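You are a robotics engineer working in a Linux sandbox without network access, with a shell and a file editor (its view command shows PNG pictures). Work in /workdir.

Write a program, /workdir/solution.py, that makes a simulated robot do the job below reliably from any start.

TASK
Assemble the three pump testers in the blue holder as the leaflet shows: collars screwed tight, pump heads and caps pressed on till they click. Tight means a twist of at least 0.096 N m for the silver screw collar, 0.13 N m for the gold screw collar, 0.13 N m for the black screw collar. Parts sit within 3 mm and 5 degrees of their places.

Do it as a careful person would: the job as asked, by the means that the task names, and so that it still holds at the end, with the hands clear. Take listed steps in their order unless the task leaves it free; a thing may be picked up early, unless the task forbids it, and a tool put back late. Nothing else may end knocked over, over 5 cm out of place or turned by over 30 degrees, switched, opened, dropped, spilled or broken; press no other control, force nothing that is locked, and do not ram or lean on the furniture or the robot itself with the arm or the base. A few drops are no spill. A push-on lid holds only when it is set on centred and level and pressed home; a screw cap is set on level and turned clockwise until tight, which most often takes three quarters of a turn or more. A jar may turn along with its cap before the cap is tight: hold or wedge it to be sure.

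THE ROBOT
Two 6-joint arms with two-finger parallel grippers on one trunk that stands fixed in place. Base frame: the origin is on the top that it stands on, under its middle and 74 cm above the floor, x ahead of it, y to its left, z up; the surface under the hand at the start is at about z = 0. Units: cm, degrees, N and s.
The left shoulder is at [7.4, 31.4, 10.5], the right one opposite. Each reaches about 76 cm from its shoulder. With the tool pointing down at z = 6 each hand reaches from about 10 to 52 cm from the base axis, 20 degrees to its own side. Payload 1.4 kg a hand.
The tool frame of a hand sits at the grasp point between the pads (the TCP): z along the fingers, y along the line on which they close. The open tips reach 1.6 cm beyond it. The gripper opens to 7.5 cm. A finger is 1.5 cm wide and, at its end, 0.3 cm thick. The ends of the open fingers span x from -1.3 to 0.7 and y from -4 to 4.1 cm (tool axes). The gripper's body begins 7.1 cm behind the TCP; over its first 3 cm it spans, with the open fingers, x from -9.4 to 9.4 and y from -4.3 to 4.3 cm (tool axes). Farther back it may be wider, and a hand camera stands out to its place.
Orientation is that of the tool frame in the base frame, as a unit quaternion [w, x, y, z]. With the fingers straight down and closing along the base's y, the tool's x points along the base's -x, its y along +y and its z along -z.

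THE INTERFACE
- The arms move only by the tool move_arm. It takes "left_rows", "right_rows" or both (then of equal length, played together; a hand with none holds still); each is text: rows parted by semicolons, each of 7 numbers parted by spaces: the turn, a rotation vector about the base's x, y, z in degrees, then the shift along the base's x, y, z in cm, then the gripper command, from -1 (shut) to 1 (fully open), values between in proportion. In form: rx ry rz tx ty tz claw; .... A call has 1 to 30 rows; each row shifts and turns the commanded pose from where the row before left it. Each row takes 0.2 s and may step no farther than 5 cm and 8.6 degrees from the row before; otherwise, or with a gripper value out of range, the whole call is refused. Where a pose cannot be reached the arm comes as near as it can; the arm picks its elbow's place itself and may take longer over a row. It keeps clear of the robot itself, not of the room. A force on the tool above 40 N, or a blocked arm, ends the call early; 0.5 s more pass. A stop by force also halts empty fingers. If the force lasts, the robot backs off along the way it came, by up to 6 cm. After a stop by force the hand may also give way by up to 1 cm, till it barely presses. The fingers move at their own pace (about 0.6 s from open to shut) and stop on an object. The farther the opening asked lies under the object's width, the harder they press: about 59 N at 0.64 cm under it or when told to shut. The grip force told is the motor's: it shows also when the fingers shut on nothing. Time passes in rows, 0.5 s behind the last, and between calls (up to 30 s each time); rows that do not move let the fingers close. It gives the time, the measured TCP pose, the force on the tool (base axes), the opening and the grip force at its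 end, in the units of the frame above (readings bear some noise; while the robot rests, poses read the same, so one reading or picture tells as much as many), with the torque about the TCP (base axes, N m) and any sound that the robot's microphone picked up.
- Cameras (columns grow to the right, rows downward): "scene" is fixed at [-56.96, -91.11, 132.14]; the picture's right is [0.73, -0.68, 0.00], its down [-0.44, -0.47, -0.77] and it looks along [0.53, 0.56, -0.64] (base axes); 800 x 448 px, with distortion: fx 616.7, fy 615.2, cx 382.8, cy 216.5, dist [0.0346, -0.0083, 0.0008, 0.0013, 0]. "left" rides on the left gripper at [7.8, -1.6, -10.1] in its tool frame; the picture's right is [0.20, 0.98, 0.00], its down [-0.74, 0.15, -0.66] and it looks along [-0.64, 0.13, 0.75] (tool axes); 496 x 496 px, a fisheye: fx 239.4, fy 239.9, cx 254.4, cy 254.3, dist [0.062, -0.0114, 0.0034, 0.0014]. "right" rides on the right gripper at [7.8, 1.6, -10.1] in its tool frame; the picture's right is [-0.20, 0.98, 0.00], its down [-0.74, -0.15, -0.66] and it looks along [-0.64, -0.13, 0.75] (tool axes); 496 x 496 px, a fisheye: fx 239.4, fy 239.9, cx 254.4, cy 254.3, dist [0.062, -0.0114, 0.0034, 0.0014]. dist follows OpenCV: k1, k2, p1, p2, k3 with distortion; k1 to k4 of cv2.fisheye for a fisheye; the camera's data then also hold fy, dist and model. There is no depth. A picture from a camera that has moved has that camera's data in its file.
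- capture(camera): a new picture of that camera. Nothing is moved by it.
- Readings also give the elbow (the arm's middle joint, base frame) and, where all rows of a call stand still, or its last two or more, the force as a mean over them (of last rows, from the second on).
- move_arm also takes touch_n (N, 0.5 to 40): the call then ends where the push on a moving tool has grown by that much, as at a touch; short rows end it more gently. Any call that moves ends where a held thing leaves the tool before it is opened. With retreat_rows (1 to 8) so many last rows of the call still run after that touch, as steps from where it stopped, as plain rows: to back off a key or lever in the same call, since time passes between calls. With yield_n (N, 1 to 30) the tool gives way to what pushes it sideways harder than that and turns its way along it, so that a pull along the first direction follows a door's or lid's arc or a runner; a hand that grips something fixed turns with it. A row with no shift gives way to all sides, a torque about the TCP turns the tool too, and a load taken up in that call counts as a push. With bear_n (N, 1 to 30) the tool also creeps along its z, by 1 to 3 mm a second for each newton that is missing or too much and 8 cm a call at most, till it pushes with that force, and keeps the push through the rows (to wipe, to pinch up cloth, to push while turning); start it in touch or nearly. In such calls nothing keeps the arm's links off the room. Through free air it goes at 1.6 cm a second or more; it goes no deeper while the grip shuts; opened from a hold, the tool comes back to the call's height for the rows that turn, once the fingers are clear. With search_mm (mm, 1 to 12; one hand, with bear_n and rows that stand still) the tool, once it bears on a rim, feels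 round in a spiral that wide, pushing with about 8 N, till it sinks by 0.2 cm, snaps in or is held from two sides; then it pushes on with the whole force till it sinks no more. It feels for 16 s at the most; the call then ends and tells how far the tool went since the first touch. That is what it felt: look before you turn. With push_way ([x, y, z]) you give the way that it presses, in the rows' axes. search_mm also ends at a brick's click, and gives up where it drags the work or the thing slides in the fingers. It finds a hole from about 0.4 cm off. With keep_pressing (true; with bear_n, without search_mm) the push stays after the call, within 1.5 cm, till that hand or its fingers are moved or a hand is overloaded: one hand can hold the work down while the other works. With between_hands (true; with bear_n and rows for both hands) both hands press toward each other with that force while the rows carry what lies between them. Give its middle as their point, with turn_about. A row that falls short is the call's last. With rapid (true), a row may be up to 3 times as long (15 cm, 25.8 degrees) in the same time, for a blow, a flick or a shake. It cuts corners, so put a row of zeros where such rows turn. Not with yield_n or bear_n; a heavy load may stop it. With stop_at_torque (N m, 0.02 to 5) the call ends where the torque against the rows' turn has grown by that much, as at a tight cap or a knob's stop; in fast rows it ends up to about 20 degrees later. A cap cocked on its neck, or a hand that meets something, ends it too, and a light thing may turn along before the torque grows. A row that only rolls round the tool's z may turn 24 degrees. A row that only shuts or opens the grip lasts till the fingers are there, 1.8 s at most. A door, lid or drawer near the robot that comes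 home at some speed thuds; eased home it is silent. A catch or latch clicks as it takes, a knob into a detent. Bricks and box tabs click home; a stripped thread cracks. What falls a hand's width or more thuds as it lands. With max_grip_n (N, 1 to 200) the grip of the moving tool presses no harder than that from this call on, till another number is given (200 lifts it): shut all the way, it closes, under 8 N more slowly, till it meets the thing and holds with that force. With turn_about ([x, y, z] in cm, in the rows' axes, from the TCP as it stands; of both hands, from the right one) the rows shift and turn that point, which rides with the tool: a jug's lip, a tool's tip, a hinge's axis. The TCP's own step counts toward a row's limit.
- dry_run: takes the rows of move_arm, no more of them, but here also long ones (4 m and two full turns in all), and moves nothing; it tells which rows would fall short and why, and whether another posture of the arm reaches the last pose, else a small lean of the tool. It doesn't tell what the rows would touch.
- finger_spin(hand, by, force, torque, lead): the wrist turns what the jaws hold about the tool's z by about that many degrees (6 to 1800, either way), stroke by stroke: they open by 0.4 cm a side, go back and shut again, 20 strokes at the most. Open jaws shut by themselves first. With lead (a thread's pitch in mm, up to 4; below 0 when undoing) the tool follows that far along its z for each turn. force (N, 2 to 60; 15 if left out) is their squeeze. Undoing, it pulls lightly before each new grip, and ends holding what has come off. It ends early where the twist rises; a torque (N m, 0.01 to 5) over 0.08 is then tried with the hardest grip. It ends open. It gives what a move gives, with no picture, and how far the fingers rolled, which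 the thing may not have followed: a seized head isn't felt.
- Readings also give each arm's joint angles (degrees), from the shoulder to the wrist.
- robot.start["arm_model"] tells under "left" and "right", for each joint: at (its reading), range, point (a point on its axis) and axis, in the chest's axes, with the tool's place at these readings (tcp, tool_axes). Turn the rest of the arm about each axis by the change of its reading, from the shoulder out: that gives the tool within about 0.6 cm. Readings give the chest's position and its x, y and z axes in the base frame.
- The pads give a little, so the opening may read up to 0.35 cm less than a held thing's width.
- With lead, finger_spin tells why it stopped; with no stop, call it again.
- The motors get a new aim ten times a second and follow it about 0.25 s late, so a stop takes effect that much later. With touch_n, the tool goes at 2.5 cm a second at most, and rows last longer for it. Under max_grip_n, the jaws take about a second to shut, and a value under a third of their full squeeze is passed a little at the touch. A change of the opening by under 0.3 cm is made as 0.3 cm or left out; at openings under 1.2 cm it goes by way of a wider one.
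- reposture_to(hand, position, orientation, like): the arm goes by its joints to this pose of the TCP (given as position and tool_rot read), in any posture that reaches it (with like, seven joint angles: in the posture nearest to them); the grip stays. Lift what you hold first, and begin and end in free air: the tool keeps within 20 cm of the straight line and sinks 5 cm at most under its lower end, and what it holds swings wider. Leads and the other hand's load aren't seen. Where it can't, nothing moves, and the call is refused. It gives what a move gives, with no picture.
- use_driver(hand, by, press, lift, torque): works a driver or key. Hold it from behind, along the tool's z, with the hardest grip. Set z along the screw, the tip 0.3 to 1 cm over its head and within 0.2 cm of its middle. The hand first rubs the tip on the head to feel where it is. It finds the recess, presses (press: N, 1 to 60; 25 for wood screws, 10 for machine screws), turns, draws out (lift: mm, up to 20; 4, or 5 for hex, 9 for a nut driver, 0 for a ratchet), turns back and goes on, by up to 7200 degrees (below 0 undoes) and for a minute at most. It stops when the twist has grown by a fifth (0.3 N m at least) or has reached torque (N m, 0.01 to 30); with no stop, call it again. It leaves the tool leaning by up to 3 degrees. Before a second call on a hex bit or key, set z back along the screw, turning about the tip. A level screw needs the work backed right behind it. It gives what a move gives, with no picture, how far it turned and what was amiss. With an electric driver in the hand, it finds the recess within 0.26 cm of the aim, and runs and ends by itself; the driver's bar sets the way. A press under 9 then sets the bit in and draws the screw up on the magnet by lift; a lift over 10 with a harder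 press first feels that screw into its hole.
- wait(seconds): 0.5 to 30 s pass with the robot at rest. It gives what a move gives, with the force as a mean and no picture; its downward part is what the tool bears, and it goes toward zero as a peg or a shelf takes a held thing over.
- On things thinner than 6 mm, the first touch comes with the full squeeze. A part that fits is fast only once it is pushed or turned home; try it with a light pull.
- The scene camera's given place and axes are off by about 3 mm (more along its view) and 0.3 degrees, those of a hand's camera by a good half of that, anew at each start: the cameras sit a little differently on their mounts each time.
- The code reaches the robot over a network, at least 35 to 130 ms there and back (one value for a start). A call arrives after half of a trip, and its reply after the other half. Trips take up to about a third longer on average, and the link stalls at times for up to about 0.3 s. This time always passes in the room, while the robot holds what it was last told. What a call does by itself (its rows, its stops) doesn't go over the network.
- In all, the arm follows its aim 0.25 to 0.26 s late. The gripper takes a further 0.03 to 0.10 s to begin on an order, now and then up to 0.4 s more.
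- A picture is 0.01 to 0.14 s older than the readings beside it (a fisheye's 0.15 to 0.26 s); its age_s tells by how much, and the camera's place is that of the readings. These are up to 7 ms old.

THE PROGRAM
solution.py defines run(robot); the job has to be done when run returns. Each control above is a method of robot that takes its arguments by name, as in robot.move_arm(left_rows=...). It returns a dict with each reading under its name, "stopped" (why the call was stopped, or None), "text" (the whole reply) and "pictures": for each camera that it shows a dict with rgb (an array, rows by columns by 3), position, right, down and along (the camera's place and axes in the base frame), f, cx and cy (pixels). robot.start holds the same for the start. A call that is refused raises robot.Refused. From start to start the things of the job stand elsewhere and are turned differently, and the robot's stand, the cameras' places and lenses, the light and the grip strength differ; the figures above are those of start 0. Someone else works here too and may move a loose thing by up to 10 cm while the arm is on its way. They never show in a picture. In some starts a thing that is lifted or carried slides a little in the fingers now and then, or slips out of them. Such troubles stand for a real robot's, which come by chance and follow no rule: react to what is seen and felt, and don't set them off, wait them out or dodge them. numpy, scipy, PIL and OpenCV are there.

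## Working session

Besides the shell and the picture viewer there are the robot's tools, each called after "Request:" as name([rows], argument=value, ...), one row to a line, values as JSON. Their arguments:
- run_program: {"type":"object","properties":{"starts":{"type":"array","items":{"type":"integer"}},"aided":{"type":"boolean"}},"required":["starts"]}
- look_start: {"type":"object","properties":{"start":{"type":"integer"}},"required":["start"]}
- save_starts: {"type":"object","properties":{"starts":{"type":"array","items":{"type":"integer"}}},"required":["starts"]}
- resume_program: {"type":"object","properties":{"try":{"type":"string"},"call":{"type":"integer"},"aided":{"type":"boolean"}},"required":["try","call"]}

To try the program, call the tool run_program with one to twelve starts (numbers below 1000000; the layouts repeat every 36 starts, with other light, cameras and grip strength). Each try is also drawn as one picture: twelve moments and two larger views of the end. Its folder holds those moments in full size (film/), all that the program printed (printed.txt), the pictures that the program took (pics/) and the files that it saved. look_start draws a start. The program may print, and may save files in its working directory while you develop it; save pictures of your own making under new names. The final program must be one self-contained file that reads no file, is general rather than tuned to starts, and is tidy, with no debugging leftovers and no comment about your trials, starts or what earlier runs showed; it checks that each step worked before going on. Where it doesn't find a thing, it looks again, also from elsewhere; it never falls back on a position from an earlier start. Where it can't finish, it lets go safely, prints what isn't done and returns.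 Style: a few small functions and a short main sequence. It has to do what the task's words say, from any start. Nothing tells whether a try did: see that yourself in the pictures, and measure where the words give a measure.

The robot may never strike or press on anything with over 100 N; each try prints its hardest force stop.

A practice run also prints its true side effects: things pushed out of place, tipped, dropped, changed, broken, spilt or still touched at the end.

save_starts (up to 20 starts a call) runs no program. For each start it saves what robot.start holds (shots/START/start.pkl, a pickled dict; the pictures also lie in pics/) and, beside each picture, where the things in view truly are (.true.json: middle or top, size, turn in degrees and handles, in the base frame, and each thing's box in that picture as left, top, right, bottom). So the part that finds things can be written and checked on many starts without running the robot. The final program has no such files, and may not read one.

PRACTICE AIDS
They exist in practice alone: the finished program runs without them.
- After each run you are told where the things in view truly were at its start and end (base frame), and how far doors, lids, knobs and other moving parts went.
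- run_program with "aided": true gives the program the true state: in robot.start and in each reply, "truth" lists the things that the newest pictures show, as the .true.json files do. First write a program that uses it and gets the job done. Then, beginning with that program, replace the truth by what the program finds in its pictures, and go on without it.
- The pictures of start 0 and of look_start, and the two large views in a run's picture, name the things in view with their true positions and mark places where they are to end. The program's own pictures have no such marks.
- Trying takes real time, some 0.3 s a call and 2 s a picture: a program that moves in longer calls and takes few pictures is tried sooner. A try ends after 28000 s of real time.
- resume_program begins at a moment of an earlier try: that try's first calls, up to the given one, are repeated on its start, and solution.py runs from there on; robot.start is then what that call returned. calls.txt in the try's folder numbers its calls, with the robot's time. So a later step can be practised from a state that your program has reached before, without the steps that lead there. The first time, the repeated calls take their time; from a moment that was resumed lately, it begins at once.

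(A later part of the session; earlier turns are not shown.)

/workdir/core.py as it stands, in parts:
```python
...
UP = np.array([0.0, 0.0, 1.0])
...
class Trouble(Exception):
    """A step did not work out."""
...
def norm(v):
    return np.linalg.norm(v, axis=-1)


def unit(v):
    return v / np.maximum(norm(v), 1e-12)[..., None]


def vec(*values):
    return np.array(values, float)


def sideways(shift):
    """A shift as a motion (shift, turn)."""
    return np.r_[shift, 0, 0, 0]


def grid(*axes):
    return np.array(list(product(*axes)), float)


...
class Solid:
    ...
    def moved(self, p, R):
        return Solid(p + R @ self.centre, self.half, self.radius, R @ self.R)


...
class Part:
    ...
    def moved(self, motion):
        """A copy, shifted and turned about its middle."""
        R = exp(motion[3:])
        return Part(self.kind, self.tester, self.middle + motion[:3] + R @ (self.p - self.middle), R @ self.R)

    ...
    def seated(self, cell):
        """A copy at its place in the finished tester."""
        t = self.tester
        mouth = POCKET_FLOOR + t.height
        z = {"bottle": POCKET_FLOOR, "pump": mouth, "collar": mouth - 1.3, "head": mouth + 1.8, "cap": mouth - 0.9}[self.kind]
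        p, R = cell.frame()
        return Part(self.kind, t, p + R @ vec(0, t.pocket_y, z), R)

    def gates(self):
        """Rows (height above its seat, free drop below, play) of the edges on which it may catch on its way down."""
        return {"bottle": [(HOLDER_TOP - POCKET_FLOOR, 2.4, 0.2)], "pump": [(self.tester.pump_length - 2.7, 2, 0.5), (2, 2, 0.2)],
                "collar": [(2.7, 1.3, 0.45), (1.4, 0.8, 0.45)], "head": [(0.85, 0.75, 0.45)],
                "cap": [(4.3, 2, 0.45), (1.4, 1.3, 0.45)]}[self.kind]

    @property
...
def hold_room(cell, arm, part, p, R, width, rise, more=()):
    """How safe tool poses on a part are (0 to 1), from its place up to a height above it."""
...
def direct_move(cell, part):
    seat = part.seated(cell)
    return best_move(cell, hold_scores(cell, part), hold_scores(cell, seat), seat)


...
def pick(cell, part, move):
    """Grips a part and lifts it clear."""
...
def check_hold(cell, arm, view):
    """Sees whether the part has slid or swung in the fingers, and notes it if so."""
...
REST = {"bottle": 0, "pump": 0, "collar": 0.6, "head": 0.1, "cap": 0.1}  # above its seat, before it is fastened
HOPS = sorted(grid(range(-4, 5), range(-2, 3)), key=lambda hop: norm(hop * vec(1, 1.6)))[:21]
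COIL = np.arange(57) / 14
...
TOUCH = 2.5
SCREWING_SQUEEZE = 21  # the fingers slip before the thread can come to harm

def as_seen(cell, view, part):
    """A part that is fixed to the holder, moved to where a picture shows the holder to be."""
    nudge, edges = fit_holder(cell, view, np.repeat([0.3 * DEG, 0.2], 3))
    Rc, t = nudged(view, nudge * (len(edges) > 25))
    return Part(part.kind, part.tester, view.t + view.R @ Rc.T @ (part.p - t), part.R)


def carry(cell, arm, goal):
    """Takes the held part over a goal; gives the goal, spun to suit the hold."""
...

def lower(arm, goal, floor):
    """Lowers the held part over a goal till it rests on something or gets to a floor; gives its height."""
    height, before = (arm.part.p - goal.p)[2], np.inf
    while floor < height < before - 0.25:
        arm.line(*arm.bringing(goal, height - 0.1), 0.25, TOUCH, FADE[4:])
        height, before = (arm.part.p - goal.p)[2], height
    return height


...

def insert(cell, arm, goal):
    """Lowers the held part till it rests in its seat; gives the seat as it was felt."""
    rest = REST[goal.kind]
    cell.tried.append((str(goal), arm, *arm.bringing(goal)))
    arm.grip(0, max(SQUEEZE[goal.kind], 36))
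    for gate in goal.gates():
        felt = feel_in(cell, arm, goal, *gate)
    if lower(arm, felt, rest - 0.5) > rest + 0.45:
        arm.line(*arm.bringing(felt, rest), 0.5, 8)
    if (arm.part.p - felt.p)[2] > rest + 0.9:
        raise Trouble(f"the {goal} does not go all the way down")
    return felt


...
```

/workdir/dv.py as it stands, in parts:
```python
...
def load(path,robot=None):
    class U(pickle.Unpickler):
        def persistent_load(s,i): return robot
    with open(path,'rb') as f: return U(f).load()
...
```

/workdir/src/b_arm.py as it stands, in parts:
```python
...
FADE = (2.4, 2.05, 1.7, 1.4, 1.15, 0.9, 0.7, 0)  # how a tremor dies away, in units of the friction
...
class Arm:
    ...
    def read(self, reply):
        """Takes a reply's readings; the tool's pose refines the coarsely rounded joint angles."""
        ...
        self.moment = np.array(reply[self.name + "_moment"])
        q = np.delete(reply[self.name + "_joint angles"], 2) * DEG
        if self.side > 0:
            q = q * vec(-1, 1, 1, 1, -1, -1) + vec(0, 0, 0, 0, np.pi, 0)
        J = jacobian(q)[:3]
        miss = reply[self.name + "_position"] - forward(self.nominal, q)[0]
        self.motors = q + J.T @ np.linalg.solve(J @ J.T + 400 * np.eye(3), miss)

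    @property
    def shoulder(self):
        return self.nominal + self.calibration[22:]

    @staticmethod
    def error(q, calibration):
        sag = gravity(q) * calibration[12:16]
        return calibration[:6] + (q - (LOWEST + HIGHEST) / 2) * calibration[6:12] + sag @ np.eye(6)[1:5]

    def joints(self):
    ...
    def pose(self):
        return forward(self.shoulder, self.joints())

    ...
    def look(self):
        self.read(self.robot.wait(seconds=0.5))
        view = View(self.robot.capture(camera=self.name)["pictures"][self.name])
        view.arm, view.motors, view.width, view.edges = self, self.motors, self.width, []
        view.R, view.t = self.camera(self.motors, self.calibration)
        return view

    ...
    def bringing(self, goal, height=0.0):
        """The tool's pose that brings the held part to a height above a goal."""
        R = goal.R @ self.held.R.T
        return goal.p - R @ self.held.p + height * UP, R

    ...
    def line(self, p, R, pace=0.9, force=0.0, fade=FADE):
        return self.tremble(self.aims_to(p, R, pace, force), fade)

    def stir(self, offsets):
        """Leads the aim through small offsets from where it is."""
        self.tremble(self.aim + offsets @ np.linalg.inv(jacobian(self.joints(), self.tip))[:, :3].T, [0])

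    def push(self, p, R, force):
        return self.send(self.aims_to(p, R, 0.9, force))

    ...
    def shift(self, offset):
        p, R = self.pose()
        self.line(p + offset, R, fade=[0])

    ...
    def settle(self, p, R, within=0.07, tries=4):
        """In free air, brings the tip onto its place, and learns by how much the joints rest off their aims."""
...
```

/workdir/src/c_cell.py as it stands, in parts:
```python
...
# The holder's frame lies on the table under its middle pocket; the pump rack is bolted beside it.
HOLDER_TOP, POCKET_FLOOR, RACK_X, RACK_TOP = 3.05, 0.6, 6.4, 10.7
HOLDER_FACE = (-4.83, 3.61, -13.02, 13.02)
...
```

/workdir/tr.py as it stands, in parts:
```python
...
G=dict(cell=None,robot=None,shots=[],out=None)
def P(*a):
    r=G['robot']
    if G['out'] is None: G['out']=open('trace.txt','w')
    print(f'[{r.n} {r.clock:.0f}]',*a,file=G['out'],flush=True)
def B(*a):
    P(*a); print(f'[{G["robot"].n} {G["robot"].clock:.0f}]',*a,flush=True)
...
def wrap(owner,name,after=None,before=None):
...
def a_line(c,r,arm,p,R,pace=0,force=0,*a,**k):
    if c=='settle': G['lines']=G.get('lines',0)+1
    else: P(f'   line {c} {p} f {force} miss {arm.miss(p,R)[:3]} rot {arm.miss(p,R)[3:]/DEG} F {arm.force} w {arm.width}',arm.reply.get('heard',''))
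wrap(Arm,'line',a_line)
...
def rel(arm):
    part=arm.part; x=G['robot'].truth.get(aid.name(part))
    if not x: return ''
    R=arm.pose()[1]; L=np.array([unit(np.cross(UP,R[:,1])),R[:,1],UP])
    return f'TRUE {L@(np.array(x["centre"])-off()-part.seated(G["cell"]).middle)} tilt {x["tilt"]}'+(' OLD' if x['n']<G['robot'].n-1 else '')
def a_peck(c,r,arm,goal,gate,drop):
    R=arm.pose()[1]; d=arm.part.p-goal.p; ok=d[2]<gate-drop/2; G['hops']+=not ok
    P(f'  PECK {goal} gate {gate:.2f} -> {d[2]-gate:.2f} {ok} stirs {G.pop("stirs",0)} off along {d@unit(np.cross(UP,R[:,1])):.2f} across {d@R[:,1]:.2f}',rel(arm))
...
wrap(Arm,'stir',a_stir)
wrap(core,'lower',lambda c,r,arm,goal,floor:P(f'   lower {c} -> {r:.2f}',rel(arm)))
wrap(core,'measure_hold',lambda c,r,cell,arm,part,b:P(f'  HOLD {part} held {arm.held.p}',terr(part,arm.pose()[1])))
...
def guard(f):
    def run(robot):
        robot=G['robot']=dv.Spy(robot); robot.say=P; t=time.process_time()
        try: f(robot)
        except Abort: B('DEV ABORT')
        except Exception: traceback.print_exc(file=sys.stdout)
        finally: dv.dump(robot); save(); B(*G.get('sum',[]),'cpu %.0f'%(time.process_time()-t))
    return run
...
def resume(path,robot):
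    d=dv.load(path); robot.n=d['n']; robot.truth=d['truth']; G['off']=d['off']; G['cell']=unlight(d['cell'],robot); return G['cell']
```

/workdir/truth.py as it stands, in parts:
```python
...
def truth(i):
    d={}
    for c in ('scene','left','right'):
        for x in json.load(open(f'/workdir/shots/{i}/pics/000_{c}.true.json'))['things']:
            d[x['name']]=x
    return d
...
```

```bash
cd /workdir; rm -rf src_old5; cp -r src src_old5
python3 - <<'E'
import re
s=open('src/g_skills.py').read()
a=s.index('HOPS = sorted'); b=s.index('SCREWING_SQUEEZE =')
s=s[:a]+'''HOPS = 0.4 * np.array([(0, 0), (1, 0), (-1, 0), (2, 0), (-2, 0), (0, 1), (0, -1)])
LANES = 0.1 * np.r_[2:-4:-1, -2.5:4]
ZIGZAG = np.c_[0.85 * (-1) ** np.arange(len(LANES)), LANES]
TOUCH = 2.0
'''+s[b:]
a=s.index('def lower('); b=s.index('def insert(')
s=s[:a]+'''def height_over(arm, goal):
    return (arm.part.p - goal.p)[2]


def lower(arm, goal, floor):
    """Lowers the held part over a goal till it rests on something or gets to a floor; gives its height."""
    height, before = height_over(arm, goal), np.inf
    while floor < height < before - 0.25:
        arm.line(*arm.bringing(goal, max(height - 0.6, floor - 0.3)), 0.25, 0, FADE[4:])
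        height, before = height_over(arm, goal), height
    return height


def beside(arm, goal, along, across):
    """A goal shifted toward the hand's camera and along the line on which the fingers close."""
    closing = arm.bringing(goal)[1][:, 1]
    return goal.moved(sideways(along * np.cross(UP, closing) + across * closing))


def rub(arm, goal, edge):
    """Slides the held part to and fro on an edge; gives the spot where it sinks in, or None."""
    for offset in ZIGZAG:
        arm.line(*arm.bringing(beside(arm, goal, *offset), edge), 0.12, TOUCH, [0])
        spot = goal.moved(sideways((arm.part.p - goal.p) * vec(1, 1, 0)))
        if height_over(arm, goal) < edge - 0.2 and lower(arm, spot, edge - 0.6) < edge - 0.45:
            return spot
    return None


def feel_in(cell, arm, goal, gate, aside):
    """Gets the held part past an edge; gives the goal as it was felt.

    Where the drop is too short to be told from an error in height, the part is first landed aside on the edge.
    """
    arm.settle(*arm.bringing(goal, gate + 0.6), 0.3, 2)
    seen, thin = as_seen(cell, arm.look(), goal), gate > 5
    for along, across in HOPS if thin else HOPS[:3]:
        aim = beside(arm, seen, along, across + aside)
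        arm.settle(*arm.bringing(aim, gate + 0.6), 0.1, 3)
        edge = lower(arm, aim, gate - 0.9)
        if edge > gate - 0.8:
            aim = None if thin else rub(arm, beside(arm, seen, along, across), edge)
        if aim and not (check_hold(cell, arm, arm.look()) and height_over(arm, aim) > gate - 0.5):
            return aim
        arm.shift((gate + 0.8 - height_over(arm, goal)) * UP)
        check_hold(cell, arm, arm.look())
        p, R = arm.bringing(goal)
        if hold_room(cell, arm, goal, p[None], R[None], arm.width, gate)[0] < 0.1:
            raise Trouble(f"the {goal} has tilted in the fingers")
    raise Trouble(f"the {goal} does not go in")


'''+s[b:]
open('src/g_skills.py','w').write(s)
s=open('src/d_parts.py').read()
a=s.index('    def gates('); b=s.index('    @property\n    def rise')
s=s[:a]+'''    def gates(self):
        """Rows (height above its seat, offset of a first landing) of the edges on which it may catch on its way down."""
        return {"bottle": [(HOLDER_TOP - POCKET_FLOOR, 0)], "pump": [(self.tester.pump_length - 2.7, 0), (2, 0)],
                "collar": [(2.7, 0), (1.4, 0.35)], "head": [(0.85, 0.4)], "cap": [(4.3, 0), (1.4, 0)]}[self.kind]

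'''+s[b:]
open('src/d_parts.py','w').write(s)
s=open('src/b_arm.py').read()
a=s.index('    def stir('); b=s.index('    def push(')
s=s[:a]+s[b:]
open('src/b_arm.py','w').write(s)
s=open('src/c_cell.py').read()
s=s.replace('RACK_TOP = 3.05,','RACK_TOP = 3.2,')
open('src/c_cell.py','w').write(s)
s=open('tr.py').read()
a=s.index('def a_peck('); b=s.index("wrap(core,'lower'")
s=s[:a]+'''def off_of(arm,goal):
    R=arm.pose()[1]; d=arm.part.p-goal.p
    return np.array([unit(np.cross(UP,R[:,1])),R[:,1],UP])@d
def a_rub(c,r,arm,goal,edge):
    n=G.pop('legs',0); G['hops']=G.get('hops',0)+n
    P(f'  RUB {goal} edge {edge:.2f} {"IN" if r else "FAILED"} legs {n} at {off_of(arm,goal)}',rel(arm))
wrap(core,'rub',a_rub,lambda c,arm,goal,edge:G.update(rubgoal=goal))
'''+s[b:]
s=s.replace('''    else: P(f'   line {c}''','''    elif c=='rub': G['legs']=G.get('legs',0)+1; P('   leg',off_of(arm,G['rubgoal']),'F',arm.force,rel(arm))
    elif c!='lower': P(f'   line {c}''')
s=s.replace("P(f'   lower {c} -> {r:.2f}',rel(arm))","P(f'   lower {c} -> {r:.2f} at {off_of(arm,goal)} F {arm.force}',rel(arm))")
open('tr.py','w').write(s)
E
sh build.sh; grep -n "HOLDER_TOP" src/*.py | cut -c1-160; cat > solution.py <<'E'
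import sys;sys.path.insert(0,'/workdir')
import core,tr
from core import *
def exp1(robot):
    cell=tr.resume('/workdir/runs/027_start67/ck_836.pkl',robot)
    for a in cell.arms: a.read(robot.start)
    part=[p for p in cell.parts if str(p)=='serum head'][0]
    move=direct_move(cell,part); core.pick(cell,part,move); arm=move.arm
    goal=core.carry(cell,arm,part.seated(cell))
    arm.settle(*arm.bringing(goal,1.5),0.3,2)
    seen=core.as_seen(cell,arm.look(),goal)
    rng=np.random.default_rng(1)
    for k in range(16):
        core.TOUCH=(2.0,1.2)[k%2]
        if k%2==0: err=rng.normal(0,(0.25,0.12))*(k>0)
        g=beside(arm,seen,*err); aim=beside(arm,g,0,0.4)
        tr.B('TRIAL',k,'touch',core.TOUCH,'err',err)
        arm.settle(*arm.bringing(aim,1.45),0.1,3)
        edge=core.lower(arm,aim,-0.05)
        r=core.rub(arm,g,edge)
        tr.B('  ->',r is not None,tr.G['hops'],tr.rel(arm))
        if r and k==0: seen=r
        arm.shift((1.8-height_over(arm,goal))*UP)
run=tr.guard(exp1)
E
sed -n '/^836 /p;/^ *836/p' runs/027_start67/calls.txt | cut -c1-200
```

```text
src/c_cell.py:27:HOLDER_TOP, POCKET_FLOOR, RACK_X, RACK_TOP = 3.2, 0.6, 6.4, 10.7
src/c_cell.py:29:HOLDER_MARKS = np.vstack([outline(rectangle(*HOLDER_FACE, HOLDER_TOP), (14, 40, 14, 40))] + [
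src/c_cell.py:30:    outline(rectangle(-s, s, t.pocket_y - s, t.pocket_y + s, HOLDER_TOP), [7] * 4, -1)
src/c_cell.py:32:HOLDER_CORNERS = grid(HOLDER_FACE[:2], HOLDER_FACE[2:], (POCKET_FLOOR, HOLDER_TOP))
src/c_cell.py:36:STATION = [box((-4.87, -13, 0), (3.66, 13, HOLDER_TOP)), box((-4.87, -15.3, 0), (3.66, 15.3, 0.3)),
src/d_parts.py:158:        return {"bottle": [(HOLDER_TOP - POCKET_FLOOR, 0)], "pump": [(self.tester.pump_length - 2.7, 0), (2, 0)],
836 1380.5 s move_arm
836 1380.5 s move_arm
```

Request:
resume_program(try="027_start67", call=836, aided=true)

```text
start 67: the program ran to its end; ended at 1840 s after 183 calls; force stops 1, the hardest at 40 N; side effects: pt head serum is still touched; picture: runs/028_start67/film.png
truly, at the start (base frame, cm): serum tester bottle middle [16.8, -20.3, 4.1], turned -163.0 degrees; short dip tube pump middle [38.0, 43.0, 8.5], turned -90.0 degrees; foundation tester bottle middle [15.4, 5.1, 4.6], turned -149.0 degrees; medium dip tube pump middle [38.0, 55.0, 8.0], turned -90.0 degrees; cleanser tester bottle middle [26.5, -0.4, 5.3], turned 115.0 degrees; long dip tube pump middle [38.0, 49.0, 7.3], turned -90.0 degrees; silver screw collar middle [34.3, -8.3, 0.9], turned -130.0 degrees; silver pump head middle [17.8, 32.5, 0.8], turned 70.0 degrees; silver rimmed cap middle [17.3, 16.5, 1.4], turned -56.0 degrees; gold screw collar middle [6.6, -7.1, 0.9], turned -112.0 degrees; gold pump head middle [36.2, 66.7, 0.8], turned 57.0 degrees; gold rimmed cap middle [22.7, 38.0, 1.6], turned -87.0 degrees; black screw collar middle [35.3, -2.9, 0.9], turned -85.0 degrees; black pump head middle [12.9, 26.7, 0.8], turned -108.0 degrees; black rimmed cap middle [23.9, 9.6, 1.8], turned 166.0 degrees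; carton leaflet middle [50.6, 41.0, 13.3], turned 90.0 degrees
truly, at the end (base frame, cm): serum tester bottle middle [31.7, 26.5, 4.7], turned -90.0 degrees; short dip tube pump middle [31.6, 26.5, 6.5], turned -133.0 degrees; foundation tester bottle middle [31.7, 18.0, 5.2], turned -90.0 degrees; medium dip tube pump middle [31.7, 18.0, 6.9], turned -155.0 degrees; cleanser tester bottle middle [31.6, 9.5, 5.9], turned 88.0 degrees; long dip tube pump middle [31.6, 9.5, 7.6], turned -170.0 degrees; silver screw collar middle [31.7, 26.5, 8.4], turned -80.0 degrees; silver pump head middle [33.3, 26.1, 13.1], turned 45.0 degrees; silver rimmed cap middle [17.3, 16.5, 1.4], turned -56.0 degrees; gold screw collar middle [31.7, 18.0, 9.4], turned 158.0 degrees; gold pump head middle [31.7, 18.0, 12.4], turned -19.0 degrees; gold rimmed cap middle [22.7, 38.0, 1.6], turned -87.0 degrees; black screw collar middle [31.6, 9.5, 10.8], turned -95.0 degrees; black rimmed cap middle [23.9, 9.6, 1.8], turned 166.0 degrees; carton leaflet middle [50.6, 41.0, 13.3], turned 90.0 degrees; tester leaflet middle [53.4, -5.0, 13.3], turned -90.0 degrees
[852 1405] TRIAL 0 touch 2.0 err [0. 0.]
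[860 1427]   -> True 4 TRUE [-0.14 -0.04  0.1 ] tilt 0
[861 1428] TRIAL 1 touch 1.2 err [0. 0.]
[874 1468]   -> True 12 TRUE [-1.04 -0.2   0.1 ] tilt 0
[875 1469] TRIAL 2 touch 2.0 err [ 0.08 -0.16]
[892 1526]   -> False 25 TRUE [ 0.67 -0.05  0.7 ] tilt 0
[893 1527] TRIAL 3 touch 1.2 err [ 0.08 -0.16]
[901 1545]   -> True 27 TRUE [-0.67  0.04  0.2 ] tilt 1
[902 1546] TRIAL 4 touch 2.0 err [0.23 0.05]
[912 1573]   -> True 31 TRUE [-0.19 -0.12  0.1 ] tilt 1
[913 1575] TRIAL 5 touch 1.2 err [0.23 0.05]
[924 1606]   -> True 37 TRUE [-0.41 -0.11  0.2 ] tilt 1
[925 1608] TRIAL 6 touch 2.0 err [-0.13  0.07]
[933 1628]   -> True 40 TRUE [0.24 0.21 0.2 ] tilt 1
[934 1629] TRIAL 7 touch 1.2 err [-0.13  0.07]
[941 1646]   -> True 42 TRUE [-1.15  0.21 -0.1 ] tilt 0
[942 1647] TRIAL 8 touch 2.0 err [0.09 0.04]
[949 1666]   -> True 45 TRUE [ 0.22 -0.01  0.2 ] tilt 1
[950 1668] TRIAL 9 touch 1.2 err [0.09 0.04]
[959 1692]   -> True 49 TRUE [-0.58 -0.01  0.2 ] tilt 1
[960 1693] TRIAL 10 touch 2.0 err [0.01 0.07]
[971 1725]   -> True 55 TRUE [-0.91 -0.17 -0.1 ] tilt 0
[972 1727] TRIAL 11 touch 1.2 err [0.01 0.07]
[981 1750]   -> True 59 TRUE [-0.67  0.04  0.2 ] tilt 1
[982 1752] TRIAL 12 touch 2.0 err [-0.18 -0.02]
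[990 1772]   -> True 62 TRUE [-0.3   0.29 -0.1 ] tilt 1
[991 1773] TRIAL 13 touch 1.2 err [-0.18 -0.02]
[1000 1797]   -> True 66 TRUE [-0.72 -0.05  0.2 ] tilt 1
[1001 1798] TRIAL 14 touch 2.0 err [-0.12  0.07]
[1008 1817]   -> True 69 TRUE [0.19 0.12 0.2 ] tilt 1
[1009 1818] TRIAL 15 touch 1.2 err [-0.12  0.07]
[1018 1838]   -> True 71 TRUE [-1.41  0.36 -0.9 ] tilt 1
[1019 1840] cpu 2
```

```bash
cd /workdir; sed -n '/TRIAL 0/,/TRIAL 8/p' runs/028_start67/trace.txt | grep -v -E "settle|line shift" | cut -c1-150
```

```text
[852 1405] TRIAL 0 touch 2.0 err [0. 0.]
[855 1411]    lower exp1 -> 0.80 at [-0.01  0.06  0.8 ] F [ 1.1 -0.4  3.2] TRUE [0.08 0.53 0.8 ] tilt 1
[856 1414]    leg [0.38 0.39 0.86] F [ 0.  -1.1  1.8] TRUE [0.38 0.48 0.8 ] tilt 2
[857 1418]    leg [-0.28  0.14  0.84] F [ 0.5 -0.3  2. ] TRUE [-0.16  0.32  0.8 ] tilt 1
[858 1421]    leg [ 0.46 -0.    0.83] F [0.5 0.2 2.7] TRUE [0.5  0.05 0.8 ] tilt 1
[859 1425]    leg [-0.36 -0.09  0.41] F [4.2 0.9 3.2] TRUE [-0.31  0.06  0.4 ] tilt 1
[860 1427]    lower rub -> 0.14 at [ 0.16 -0.01  0.14] F [0.3 0.7 0.9] TRUE [-0.14 -0.04  0.1 ] tilt 0
[860 1427]   RUB serum head edge 0.80 IN legs 4 at [-0.2  -0.09  0.14] TRUE [-0.14 -0.04  0.1 ] tilt 0
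[860 1427]   -> True 4 TRUE [-0.14 -0.04  0.1 ] tilt 0
[861 1428] TRIAL 1 touch 1.2 err [0. 0.]
[865 1437]    lower exp1 -> 0.80 at [-0.25  0.02  0.8 ] F [-0.9 -0.2  2.4] TRUE [-0.55  0.44  0.8 ] tilt 1
[866 1439]    leg [0.48 0.22 0.87] F [0.3 1.1 1.6] TRUE [0.24 0.21 0.8 ] tilt 1
[867 1443]    leg [-0.49  0.2   0.81] F [2.2 0.7 2.3] TRUE [-0.74  0.31  0.8 ] tilt 1
[868 1447]    leg [0.13 0.14 0.75] F [ 2.8 -0.4  0.6] TRUE [-0.22  0.01  0.7 ] tilt 1
[869 1451]    leg [-0.77 -0.03  0.61] F [ 1.4 -0.4  0.4] TRUE [-1.03  0.02  0.6 ] tilt 1
[870 1454]    leg [ 0.1  -0.02  0.7 ] F [ 0.4 -1.  -0.1] TRUE [-0.27 -0.07  0.7 ] tilt 2
[871 1458]    leg [-0.75 -0.32  0.67] F [ 2.6 -0.1  2.1] TRUE [-1.09 -0.29  0.6 ] tilt 1
[872 1462]    leg [ 0.19 -0.22  0.73] F [ 3.2 -0.1  1.3] TRUE [-0.15 -0.26  0.7 ] tilt 1
[873 1466]    leg [-0.68 -0.3   0.59] F [1.6 0.3 1.4] TRUE [-0.96 -0.26  0.6 ] tilt 1
[874 1468]    lower rub -> 0.12 at [-0.07 -0.02  0.12] F [-0.3 -0.6  0.8] TRUE [-1.04 -0.2   0.1 ] tilt 0
[874 1468]   RUB serum head edge 0.80 IN legs 8 at [-0.75 -0.31  0.12] TRUE [-1.04 -0.2   0.1 ] tilt 0
[874 1468]   -> True 12 TRUE [-1.04 -0.2   0.1 ] tilt 0
[875 1469] TRIAL 2 touch 2.0 err [ 0.08 -0.16]
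[879 1478]    lower exp1 -> 0.81 at [-0.17  0.1   0.81] F [1.5 0.7 4.4] TRUE [-0.38  0.34  0.8 ] tilt 1
[880 1481]    leg [0.56 0.33 0.82] F [ 1.2 -0.5  0.6] TRUE [0.32 0.17 0.8 ] tilt 1
[881 1484]    leg [-0.31  0.17  0.83] F [1.3 0.8 3.5] TRUE [-0.53  0.08  0.8 ] tilt 1
[882 1488]    leg [0.41 0.05 0.89] F [ 2.9 -0.7  3.1] TRUE [ 0.17 -0.1   0.9 ] tilt 1
[883 1492]    leg [-0.43 -0.01  0.82] F [-2.2  0.2  0.1] TRUE [-0.63 -0.1   0.8 ] tilt 1
[884 1496]    leg [ 0.52 -0.19  0.86] F [0.6 0.  0.5] TRUE [ 0.24 -0.38  0.8 ] tilt 1
[885 1499]    leg [-0.46 -0.22  0.84] F [1.3 1.3 2.8] TRUE [-0.65 -0.32  0.8 ] tilt 1
[886 1503]    leg [ 0.65 -0.27  0.86] F [ 1.9 -0.3  2.7] TRUE [ 0.42 -0.48  0.8 ] tilt 0
[887 1507]    leg [-0.47 -0.11  0.85] F [1.8 0.  2.5] TRUE [-0.68 -0.18  0.8 ] tilt 1
[888 1511]    leg [ 0.66 -0.04  0.84] F [ 0.9 -0.3  2.2] TRUE [ 0.43 -0.26  0.8 ] tilt 0
[889 1514]    leg [-0.36  0.07  0.83] F [-1.3  0.7  0.8] TRUE [-0.58 -0.01  0.8 ] tilt 1
[890 1518]    leg [0.47 0.23 0.87] F [ 1.2 -0.3  1.5] TRUE [0.27 0.07 0.9 ] tilt 1
[891 1522]    leg [-0.36  0.32  0.81] F [4.1 0.7 5.4] TRUE [-0.57  0.21  0.8 ] tilt 1
[892 1526]    leg [0.89 0.16 0.76] F [ 1.1 -1.1  1. ] TRUE [ 0.67 -0.05  0.7 ] tilt 0
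[892 1526]   RUB serum head edge 0.81 FAILED legs 13 at [0.89 0.16 0.76] TRUE [ 0.67 -0.05  0.7 ] tilt 0
[892 1526]   -> False 25 TRUE [ 0.67 -0.05  0.7 ] tilt 0
[893 1527] TRIAL 3 touch 1.2 err [ 0.08 -0.16]
[897 1535]    lower exp1 -> 0.82 at [-0.23  0.15  0.82] F [-0.7  0.1  1.9] TRUE [-0.47  0.39  0.8 ] tilt 1
[898 1538]    leg [0.56 0.24 0.84] F [0.5 0.3 0.2] TRUE [0.32 0.17 0.8 ] tilt 1
[899 1541]    leg [-0.52  0.03  0.56] F [1.6 1.7 0.8] TRUE [-0.72 -0.05  0.5 ] tilt 1
[901 1545]    lower rub -> 0.23 at [0.05 0.1  0.23] F [0.5 0.9 1.5] TRUE [-0.67  0.04  0.2 ] tilt 1
[901 1545]   RUB serum head edge 0.82 IN legs 2 at [-0.47  0.14  0.23] TRUE [-0.67  0.04  0.2 ] tilt 1
[901 1545]   -> True 27 TRUE [-0.67  0.04  0.2 ] tilt 1
[902 1546] TRIAL 4 touch 2.0 err [0.23 0.05]
[907 1557]    lower exp1 -> 0.84 at [-0.06  0.06  0.84] F [ 1.7 -0.1  3.1] TRUE [-0.15  0.55  0.8 ] tilt 1
[908 1560]    leg [0.77 0.3  0.85] F [-0.3 -1.  -0.3] TRUE [0.65 0.33 0.8 ] tilt 1
[909 1564]    leg [-0.15  0.16  0.9 ] F [-1.6  1.5  1.3] TRUE [-0.16  0.32  0.9 ] tilt 1
[910 1568]    leg [0.81 0.02 0.84] F [2.8 0.5 3.2] TRUE [0.72 0.04 0.8 ] tilt 0
[911 1571]    leg [-0.25 -0.23  0.53] F [ 1.3 -0.3  1.1] TRUE [-0.32 -0.16  0.5 ] tilt 1
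[912 1573]    lower rub -> 0.16 at [0.16 0.07 0.16] F [-0.2 -0.1  1. ] TRUE [-0.19 -0.12  0.1 ] tilt 1
[912 1573]   RUB serum head edge 0.84 IN legs 4 at [-0.09 -0.16  0.16] TRUE [-0.19 -0.12  0.1 ] tilt 1
[912 1573]   -> True 31 TRUE [-0.19 -0.12  0.1 ] tilt 1
[913 1575] TRIAL 5 touch 1.2 err [0.23 0.05]
[917 1582]    lower exp1 -> 0.81 at [-0.12  0.07  0.81] F [-0.5 -0.3  2.1] TRUE [-0.2   0.47  0.8 ] tilt 2
[918 1585]    leg [0.63 0.28 0.83] F [-2.  -0.1 -1.2] TRUE [0.51 0.29 0.8 ] tilt 1
[919 1589]    leg [-0.4   0.02  0.7 ] F [-1.6  1.3 -0.5] TRUE [-0.48  0.16  0.7 ] tilt 1
[920 1593]    leg [ 0.85 -0.06  0.63] F [3.8 0.  1.9] TRUE [ 0.67 -0.05  0.6 ] tilt 0
[921 1597]    leg [-0.48 -0.15  0.62] F [0.1 0.7 0.1] TRUE [-0.58 -0.02  0.6 ] tilt 1
[922 1600]    leg [ 0.73 -0.16  0.7 ] F [ 0.4 -0.9  0.2] TRUE [ 0.62 -0.13  0.6 ] tilt 0
[923 1604]    leg [-0.39 -0.28  0.57] F [0.1 1.5 0.5] TRUE [-0.41 -0.11  0.5 ] tilt 1
[924 1606]    lower rub -> 0.18 at [0.1  0.08 0.18] F [-0.2  0.4  1.1] TRUE [-0.41 -0.11  0.2 ] tilt 1
[924 1606]   RUB serum head edge 0.81 IN legs 6 at [-0.29 -0.2   0.18] TRUE [-0.41 -0.11  0.2 ] tilt 1
[924 1606]   -> True 37 TRUE [-0.41 -0.11  0.2 ] tilt 1
[925 1608] TRIAL 6 touch 2.0 err [-0.13  0.07]
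[929 1615]    lower exp1 -> 0.82 at [-0.17  0.12  0.82] F [0.8 0.  5.1] TRUE [-0.59  0.58  0.8 ] tilt 1
[930 1618]    leg [0.33 0.39 0.88] F [ 0.9 -0.2  1. ] TRUE [-0.11  0.42  0.9 ] tilt 1
[931 1622]    leg [-0.41  0.13  0.8 ] F [1.3 0.  1.9] TRUE [-0.88  0.27  0.8 ] tilt 1
[932 1626]    leg [ 0.99 -0.07  0.57] F [ 1.5 -0.3  1.5] TRUE [0.58 0.   0.5 ] tilt 0
[933 1628]    lower rub -> 0.19 at [-0.37  0.16  0.19] F [1.7 0.3 0.7] TRUE [0.24 0.21 0.2 ] tilt 1
[933 1628]   RUB serum head edge 0.82 IN legs 3 at [0.62 0.09 0.19] TRUE [0.24 0.21 0.2 ] tilt 1
[933 1628]   -> True 40 TRUE [0.24 0.21 0.2 ] tilt 1
[934 1629] TRIAL 7 touch 1.2 err [-0.13  0.07]
[938 1638]    lower exp1 -> 0.79 at [-0.2   0.09  0.79] F [-2.8  1.5  0.6] TRUE [-0.59  0.58  0.8 ] tilt 1
[939 1640]    leg [0.71 0.21 0.86] F [0.9 0.5 0.7] TRUE [0.24 0.21 0.8 ] tilt 0
[940 1644]    leg [-0.6   0.07  0.52] F [0.3 0.  0.4] TRUE [-1.07  0.15  0.5 ] tilt 1
[941 1646]    lower rub -> -0.08 at [-0.12 -0.04 -0.08] F [ 2.8 -1.2  1.7] TRUE [-1.15  0.21 -0.1 ] tilt 0
[941 1646]   RUB serum head edge 0.79 IN legs 2 at [-0.72  0.04 -0.08] TRUE [-1.15  0.21 -0.1 ] tilt 0
[941 1646]   -> True 42 TRUE [-1.15  0.21 -0.1 ] tilt 0
[942 1647] TRIAL 8 touch 2.0 err [0.09 0.04]
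```

```bash
cd /workdir; cat > n1.py <<'E'
import pickle,sys,numpy as np
np.set_printoptions(linewidth=200,suppress=True,precision=2)
L=pickle.load(open(f'runs/{sys.argv[1]}/log.pkl','rb'))
names=sys.argv[4:]
for e in L:
    if int(sys.argv[2])<=e['n']<=int(sys.argv[3]):
        t=e['r'].get('truth'); t=t['things'] if isinstance(t,dict) else t
        T={x['name']:x for x in t or []}
        print(e['n'],e['name'][:4],*[f"| {T[n]['centre']} t{T[n]['tilt']}" if n in T else '| -' for n in names])
E
python3 n1.py 028_start67 852 902 'serum tester bottle' 'silver screw collar' 'silver pump head'
```

```text
852 capt | [31.6, 26.5, 4.7] t0 | [31.6, 26.5, 8.4] t0 | [31.3, 26.6, 13.0] t0
853 move | [31.6, 26.5, 4.7] t0 | [31.6, 26.5, 8.4] t0 | [31.7, 27.0, 12.8] t1
854 move | [31.6, 26.5, 4.7] t0 | [31.6, 26.5, 8.4] t0 | [31.8, 27.1, 12.2] t0
855 move | [31.6, 26.5, 4.7] t0 | [31.7, 26.5, 8.4] t0 | [31.8, 27.0, 12.2] t1
856 move | [31.5, 26.5, 4.7] t2 | [31.4, 26.5, 8.4] t2 | [31.5, 27.1, 12.2] t2
857 move | [31.7, 26.4, 4.7] t1 | [31.7, 26.4, 8.4] t1 | [31.9, 26.7, 12.2] t1
858 move | [31.5, 26.5, 4.7] t1 | [31.5, 26.5, 8.4] t1 | [31.2, 26.8, 12.2] t1
859 move | [31.7, 26.5, 4.7] t1 | [31.7, 26.5, 8.4] t1 | [31.9, 26.4, 11.8] t1
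860 move | [31.6, 26.5, 4.7] t0 | [31.6, 26.5, 8.4] t0 | [31.7, 26.4, 11.5] t0
861 move | [31.6, 26.5, 4.7] t0 | [31.6, 26.5, 8.4] t0 | [31.6, 26.4, 13.1] t0
862 move | [31.6, 26.5, 4.7] t0 | [31.6, 26.5, 8.4] t0 | [32.0, 26.9, 12.7] t0
863 move | [31.6, 26.5, 4.7] t0 | [31.6, 26.5, 8.4] t0 | [32.0, 26.8, 12.8] t0
864 move | [31.6, 26.5, 4.7] t0 | [31.6, 26.5, 8.4] t0 | [32.3, 26.7, 12.3] t0
865 move | [31.6, 26.5, 4.7] t0 | [31.6, 26.5, 8.4] t0 | [32.3, 26.6, 12.2] t1
866 move | [31.5, 26.5, 4.7] t2 | [31.4, 26.5, 8.4] t2 | [31.5, 26.8, 12.2] t1
867 move | [31.6, 26.5, 4.7] t0 | [31.6, 26.5, 8.4] t0 | [32.4, 26.4, 12.2] t1
868 move | [31.4, 26.5, 4.8] t4 | [31.2, 26.6, 8.5] t4 | [31.8, 26.4, 12.1] t1
869 move | [31.7, 26.5, 4.7] t0 | [31.7, 26.5, 8.4] t0 | [32.5, 26.0, 12.0] t1
870 move | [31.4, 26.5, 4.8] t4 | [31.2, 26.6, 8.5] t4 | [31.8, 26.3, 12.1] t2
871 move | [31.7, 26.5, 4.7] t0 | [31.7, 26.5, 8.4] t0 | [32.4, 25.7, 12.0] t1
872 move | [31.4, 26.6, 4.8] t4 | [31.2, 26.8, 8.5] t4 | [31.6, 26.2, 12.1] t1
873 move | [31.7, 26.4, 4.7] t0 | [31.7, 26.4, 8.4] t0 | [32.3, 25.8, 12.0] t1
874 move | [31.7, 26.4, 4.7] t0 | [31.7, 26.4, 8.4] t0 | [32.4, 25.8, 11.5] t0
875 move | [31.7, 26.4, 4.7] t0 | [31.7, 26.4, 8.4] t0 | [32.4, 25.8, 13.2] t0
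876 move | [31.7, 26.4, 4.7] t0 | [31.7, 26.4, 8.4] t0 | [31.9, 26.6, 12.8] t0
877 move | [31.7, 26.4, 4.7] t0 | [31.7, 26.4, 8.4] t0 | [32.0, 26.6, 12.8] t1
878 move | [31.7, 26.4, 4.7] t0 | [31.7, 26.4, 8.4] t0 | [32.1, 26.6, 12.2] t1
879 move | [31.7, 26.4, 4.7] t0 | [31.7, 26.4, 8.4] t0 | [32.1, 26.6, 12.2] t1
880 move | [31.6, 26.5, 4.7] t0 | [31.6, 26.5, 8.4] t0 | [31.4, 26.8, 12.2] t1
881 move | [31.7, 26.4, 4.7] t1 | [31.7, 26.4, 8.4] t1 | [32.1, 26.3, 12.2] t1
882 move | [31.5, 26.4, 4.8] t2 | [31.3, 26.4, 8.5] t2 | [31.4, 26.5, 12.3] t1
883 move | [31.7, 26.4, 4.7] t1 | [31.7, 26.4, 8.4] t1 | [32.1, 26.1, 12.2] t1
884 move | [31.6, 26.5, 4.7] t1 | [31.5, 26.5, 8.4] t1 | [31.2, 26.3, 12.2] t1
885 move | [31.7, 26.4, 4.7] t1 | [31.8, 26.4, 8.4] t1 | [32.0, 25.9, 12.2] t1
886 move | [31.5, 26.5, 4.7] t1 | [31.5, 26.5, 8.4] t1 | [31.0, 26.3, 12.2] t0
887 move | [31.7, 26.4, 4.7] t1 | [31.8, 26.4, 8.4] t1 | [32.1, 26.0, 12.2] t1
888 move | [31.6, 26.5, 4.7] t0 | [31.6, 26.5, 8.4] t0 | [31.1, 26.5, 12.2] t0
889 move | [31.6, 26.4, 4.7] t1 | [31.7, 26.4, 8.4] t1 | [32.1, 26.2, 12.2] t1
890 move | [31.5, 26.5, 4.8] t2 | [31.4, 26.6, 8.5] t2 | [31.4, 26.7, 12.3] t1
891 move | [31.6, 26.4, 4.7] t0 | [31.7, 26.4, 8.4] t0 | [32.2, 26.4, 12.2] t1
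892 move | [31.5, 26.5, 4.8] t3 | [31.3, 26.6, 8.5] t3 | [31.0, 26.8, 12.1] t0
893 move | [31.6, 26.4, 4.7] t0 | [31.6, 26.4, 8.4] t0 | [31.0, 26.8, 13.0] t0
894 move | [31.6, 26.4, 4.7] t0 | [31.6, 26.4, 8.4] t0 | [31.9, 26.7, 12.9] t0
895 move | [31.6, 26.4, 4.7] t0 | [31.6, 26.4, 8.4] t0 | [32.0, 26.7, 12.4] t1
896 move | [31.6, 26.4, 4.7] t0 | [31.6, 26.4, 8.4] t0 | [32.1, 26.6, 12.2] t1
897 move | [31.7, 26.4, 4.7] t0 | [31.7, 26.4, 8.4] t0 | [32.2, 26.6, 12.2] t1
898 move | [31.6, 26.5, 4.7] t0 | [31.6, 26.5, 8.4] t0 | [31.4, 26.8, 12.2] t1
899 move | [31.7, 26.4, 4.8] t3 | [31.9, 26.3, 8.5] t3 | [32.2, 26.1, 11.9] t1
900 move | [31.8, 26.4, 4.8] t3 | [32.0, 26.3, 8.5] t3 | [32.2, 26.2, 11.6] t1
901 move | [31.8, 26.4, 4.8] t4 | [32.0, 26.3, 8.5] t4 | [32.2, 26.2, 11.6] t1
902 move | [31.5, 26.5, 4.7] t0 | [31.5, 26.5, 8.4] t0 | [32.3, 26.2, 13.2] t1
```

```bash
cd /workdir; cat > solution.py <<'E'
import sys;sys.path.insert(0,'/workdir')
import core,tr
from core import *
def exp1(robot):
    cell=tr.resume('/workdir/runs/027_start67/ck_836.pkl',robot)
    for a in cell.arms: a.read(robot.start)
    part=[p for p in cell.parts if str(p)=='serum head'][0]
    move=direct_move(cell,part); core.pick(cell,part,move); arm=move.arm
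    goal=core.carry(cell,arm,part.seated(cell))
    arm.settle(*arm.bringing(goal,1.5),0.3,2)
    seen=core.as_seen(cell,arm.look(),goal)
    rng=np.random.default_rng(2)
    centre=vec(-0.08,-0.08)
    pts=grid(np.arange(-3,4)*0.13,np.arange(-3,4)*0.11); pts=pts[norm(pts)<0.42]; rng.shuffle(pts)
    for k,o in enumerate(pts):
        aim=beside(arm,seen,*(o+centre))
        arm.line(*arm.bringing(aim,1.25))
        h=tr.off_of(arm,seen); T=robot.truth
        d=np.array(T['silver pump head']['centre'])-T['silver screw collar']['centre']; R=arm.pose()[1]
        arm.line(*arm.bringing(aim,0.25),0.25,0,FADE[4:])
        e=tr.off_of(arm,seen)
        tr.P('PK',k,'aim',o+centre,'hover',h,'true',np.array([unit(np.cross(UP,R[:,1])),R[:,1]])@d,'end',e,'IN' if e[2]<0.55 else '','bt',robot.truth['serum tester bottle']['tilt'])
        arm.line(*arm.bringing(aim,1.3),fade=[0])
run=tr.guard(exp1)
E
```

```text
(no output)
```

Request:
resume_program(try="027_start67", call=836, aided=true)

```text
start 67: the program ran to its end; ended at 1623 s after 127 calls; force stops 0; side effects: pt head serum is still touched; picture: runs/029_start67/film.png
truly, at the start (base frame, cm): serum tester bottle middle [16.8, -20.3, 4.1], turned -163.0 degrees; short dip tube pump middle [38.0, 43.0, 8.5], turned -90.0 degrees; foundation tester bottle middle [15.4, 5.1, 4.6], turned -149.0 degrees; medium dip tube pump middle [38.0, 55.0, 8.0], turned -90.0 degrees; cleanser tester bottle middle [26.5, -0.4, 5.3], turned 115.0 degrees; long dip tube pump middle [38.0, 49.0, 7.3], turned -90.0 degrees; silver screw collar middle [34.3, -8.3, 0.9], turned -130.0 degrees; silver pump head middle [17.8, 32.5, 0.8], turned 70.0 degrees; silver rimmed cap middle [17.3, 16.5, 1.4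], turned -56.0 degrees; gold screw collar middle [6.6, -7.1, 0.9], turned -112.0 degrees; gold pump head middle [36.2, 66.7, 0.8], turned 57.0 degrees; gold rimmed cap middle [22.7, 38.0, 1.6], turned -87.0 degrees; black screw collar middle [35.3, -2.9, 0.9], turned -85.0 degrees; black pump head middle [12.9, 26.7, 0.8], turned -108.0 degrees; black rimmed cap middle [23.9, 9.6, 1.8], turned 166.0 degrees; carton leaflet middle [50.6, 41.0, 13.3], turned 90.0 degrees
truly, at the end (base frame, cm): serum tester bottle middle [31.7, 26.4, 4.7], turned -90.0 degrees; short dip tube pump middle [31.6, 26.4, 6.5], turned -136.0 degrees; foundation tester bottle middle [31.7, 18.0, 5.2], turned -90.0 degrees; medium dip tube pump middle [31.7, 18.0, 6.9], turned -155.0 degrees; cleanser tester bottle middle [31.6, 9.5, 5.9], turned 88.0 degrees; long dip tube pump middle [31.6, 9.5, 7.6], turned -170.0 degrees; silver screw collar middle [31.7, 26.4, 8.4], turned -80.0 degrees; silver pump head middle [31.7, 26.6, 12.3], turned 44.0 degrees; silver rimmed cap middle [17.3, 16.5, 1.4], turned -56.0 degrees; gold screw collar middle [31.7, 18.0, 9.4], turned 158.0 degrees; gold pump head middle [31.7, 18.0, 12.4], turned -19.0 degrees; gold rimmed cap middle [22.7, 38.0, 1.6], turned -87.0 degrees; black screw collar middle [31.6, 9.5, 10.8], turned -95.0 degrees; black rimmed cap middle [23.9, 9.6, 1.8], turned 166.0 degrees; carton leaflet middle [50.6, 41.0, 13.3], turned 90.0 degrees; tester leaflet middle [53.4, -5.0, 13.3], turned -90.0 degrees
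[963 1623] cpu 2
```

```bash
cd /workdir; grep PK runs/029_start67/trace.txt | sed 's/^\[[0-9 ]*\] //' | sort -k4 | cut -c1-150; sed -n '/^def peck/,/^def insert/p' src_old4/g_skills.py
```

```text
PK 14 aim [ 0.05 -0.08] hover [ 0.15 -0.14  1.09] true [0.36 0.02] end [0.1  0.   0.76]  bt 0
PK 19 aim [ 0.05 -0.19] hover [ 0.26 -0.17  1.05] true [ 0.45 -0.03] end [ 0.04 -0.15  0.6 ]  bt 0
PK 10 aim [ 0.05 -0.3 ] hover [ 0.24 -0.26  1.  ] true [ 0.4  -0.12] end [ 0.   -0.14  0.8 ]  bt 0
PK 2 aim [ 0.05 -0.41] hover [ 0.15 -0.45  1.12] true [ 0.16 -0.34] end [ 0.   -0.38  0.8 ]  bt 0
PK 33 aim [ 0.18 -0.08] hover [0.29 0.01 1.21] true [0.41 0.11] end [0.19 0.01 0.81]  bt 0
PK 34 aim [ 0.18 -0.19] hover [ 0.34 -0.15  1.15] true [0.5  0.07] end [ 0.19 -0.15  0.8 ]  bt 0
PK 32 aim [ 0.18 -0.3 ] hover [ 0.39 -0.32  1.16] true [ 0.62 -0.13] end [ 0.26 -0.26  0.82]  bt 0
PK 18 aim [ 0.31 -0.08] hover [ 0.52 -0.06  1.09] true [0.72 0.04] end [ 0.28 -0.07  0.82]  bt 0
PK 4 aim [ 0.31 -0.19] hover [ 0.32 -0.11  1.22] true [0.41 0.11] end [ 0.32 -0.12  0.8 ]  bt 0
PK 28 aim [-0.08  0.03] hover [0.08 0.19 1.16] true [0.28 0.3 ] end [0.02 0.14 0.81]  bt 0
PK 1 aim [-0.08  0.14] hover [-0.05  0.1   1.19] true [0.01 0.22] end [-0.11  0.19  0.8 ]  bt 0
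PK 31 aim [-0.08  0.25] hover [0.14 0.36 1.08] true [0.29 0.52] end [-0.06  0.38  0.8 ]  bt 0
PK 22 aim [-0.08 -0.08] hover [ 0.07 -0.04  1.23] true [0.32 0.17] end [-0.03 -0.08  0.24] IN bt 0
PK 27 aim [-0.08 -0.19] hover [ 0.12 -0.13  1.12] true [0.27 0.06] end [-0.03 -0.1   0.32] IN bt 0
PK 16 aim [-0.08 -0.3 ] hover [ 0.12 -0.28  1.02] true [ 0.31 -0.07] end [-0.1  -0.26  0.27] IN bt 0
PK 17 aim [-0.08 -0.41] hover [ 0.05 -0.34  1.04] true [ 0.26 -0.16] end [-0.11 -0.24  0.2 ] IN bt 0
PK 5 aim [-0.21  0.03] hover [-0.03  0.07  1.  ] true [0.01 0.22] end [-0.21  0.15  0.82]  bt 0
PK 24 aim [-0.21  0.14] hover [-0.1   0.15  1.26] true [0.06 0.31] end [-0.15  0.15  0.81]  bt 0
PK 15 aim [-0.21  0.25] hover [-0.08  0.17  1.13] true [0.06 0.31] end [-0.24  0.3   0.8 ]  bt 0
PK 23 aim [-0.21 -0.08] hover [-0.13 -0.06  1.21] true [0.1  0.16] end [-0.22 -0.08  0.21] IN bt 0
PK 13 aim [-0.21 -0.19] hover [-0.08 -0.14  1.18] true [0.14 0.04] end [-0.19 -0.11  0.15] IN bt 0
PK 29 aim [-0.21 -0.3 ] hover [-0.1  -0.29  1.18] true [ 0.04 -0.15] end [-0.14 -0.22  0.17] IN bt 0
PK 35 aim [-0.21 -0.41] hover [-0.08 -0.35  1.19] true [ 0.12 -0.18] end [-0.11 -0.24  0.33] IN bt 0
PK 7 aim [-0.34  0.03] hover [-0.17  0.09  1.09] true [0.01 0.22] end [-0.39  0.14  0.8 ]  bt 0
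PK 3 aim [-0.34  0.14] hover [-0.19  0.12  1.14] true [-0.16  0.3 ] end [-0.35  0.14  0.82]  bt 0
PK 30 aim [-0.34 -0.08] hover [-0.22 -0.13  1.12] true [0. 0.] end [-0.18 -0.09  0.33] IN bt 0
PK 26 aim [-0.34 -0.19] hover [-0.14 -0.26  1.13] true [ 0.04 -0.14] end [-0.35 -0.12  0.8 ]  bt 0
PK 8 aim [-0.34 -0.3 ] hover [-0.23 -0.32  1.08] true [-0.05 -0.09] end [-0.22 -0.22  0.14] IN bt 0
PK 21 aim [-0.47  0.03] hover [-0.29  0.12  1.21] true [-0.07  0.27] end [-0.49  0.14  0.81]  bt 0
PK 36 aim [-0.47 -0.08] hover [-0.29 -0.22  1.14] true [-0.14 -0.04] end [-0.38 -0.03  0.8 ]  bt 0
PK 25 aim [-0.47 -0.19] hover [-0.34 -0.27  1.12] true [-0.14 -0.04] end [-0.5  -0.12  0.8 ]  bt 0
PK 12 aim [0.05 0.03] hover [0.3  0.08 1.13] true [0.46 0.2 ] end [0.15 0.15 0.81]  bt 0
PK 11 aim [0.05 0.14] hover [0.26 0.16 1.04] true [0.42 0.32] end [0.07 0.3  0.79]  bt 0
PK 6 aim [0.05 0.25] hover [0.18 0.24 1.09] true [0.25 0.43] end [-0.02  0.33  0.8 ]  bt 0
PK 9 aim [0.18 0.03] hover [0.38 0.17 1.13] true [0.42 0.34] end [0.16 0.15 0.8 ]  bt 0
PK 0 aim [0.18 0.14] hover [0.25 0.12 1.16] true [0.29 0.3 ] end [0.11 0.24 0.8 ]  bt 0
PK 20 aim [0.31 0.03] hover [0.44 0.08 1.1 ] true [0.59 0.23] end [0.28 0.2  0.8 ]  bt 0
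def peck(arm, goal, gate):
    """Lowers the held part gently from just above an edge; tells whether it got past."""
    arm.settle(*arm.bringing(goal, gate + 0.5))
    arm.line(*arm.bringing(goal, gate - 1), 0.25, fade=FADE[3:])
    return (arm.part.p - goal.p)[2] < gate - 0.43


def feel_in(cell, arm, goal, gate, play):
    """Gets the held part past an edge, trying ever farther to the side; gives the goal as it was felt."""
    upright = arm.bringing(goal)[1]
    arm.settle(*arm.bringing(goal, gate + 0.5), 0.3, 2)
    seen = as_seen(cell, arm.look(), goal)
    for k, hop in enumerate(HOPS):
        aim = seen.moved(sideways(play * hop @ [np.cross(UP, upright[:, 1]), upright[:, 1]]))
        past = peck(arm, aim, gate)
        if (past or k % 3 == 2) and check_hold(cell, arm, arm.look()):
            past = (arm.part.p - aim.p)[2] < gate - 0.43
        if past:
            return aim
        if norm(log(arm.bringing(goal)[1] @ upright.T)) > 8 * DEG:
            raise Trouble(f"the {goal} has tilted in the fingers")
        arm.line(*arm.bringing(aim, gate + 0.5), fade=[0])
    raise Trouble(f"the {goal} does not go in")


def insert(cell, arm, goal):
```

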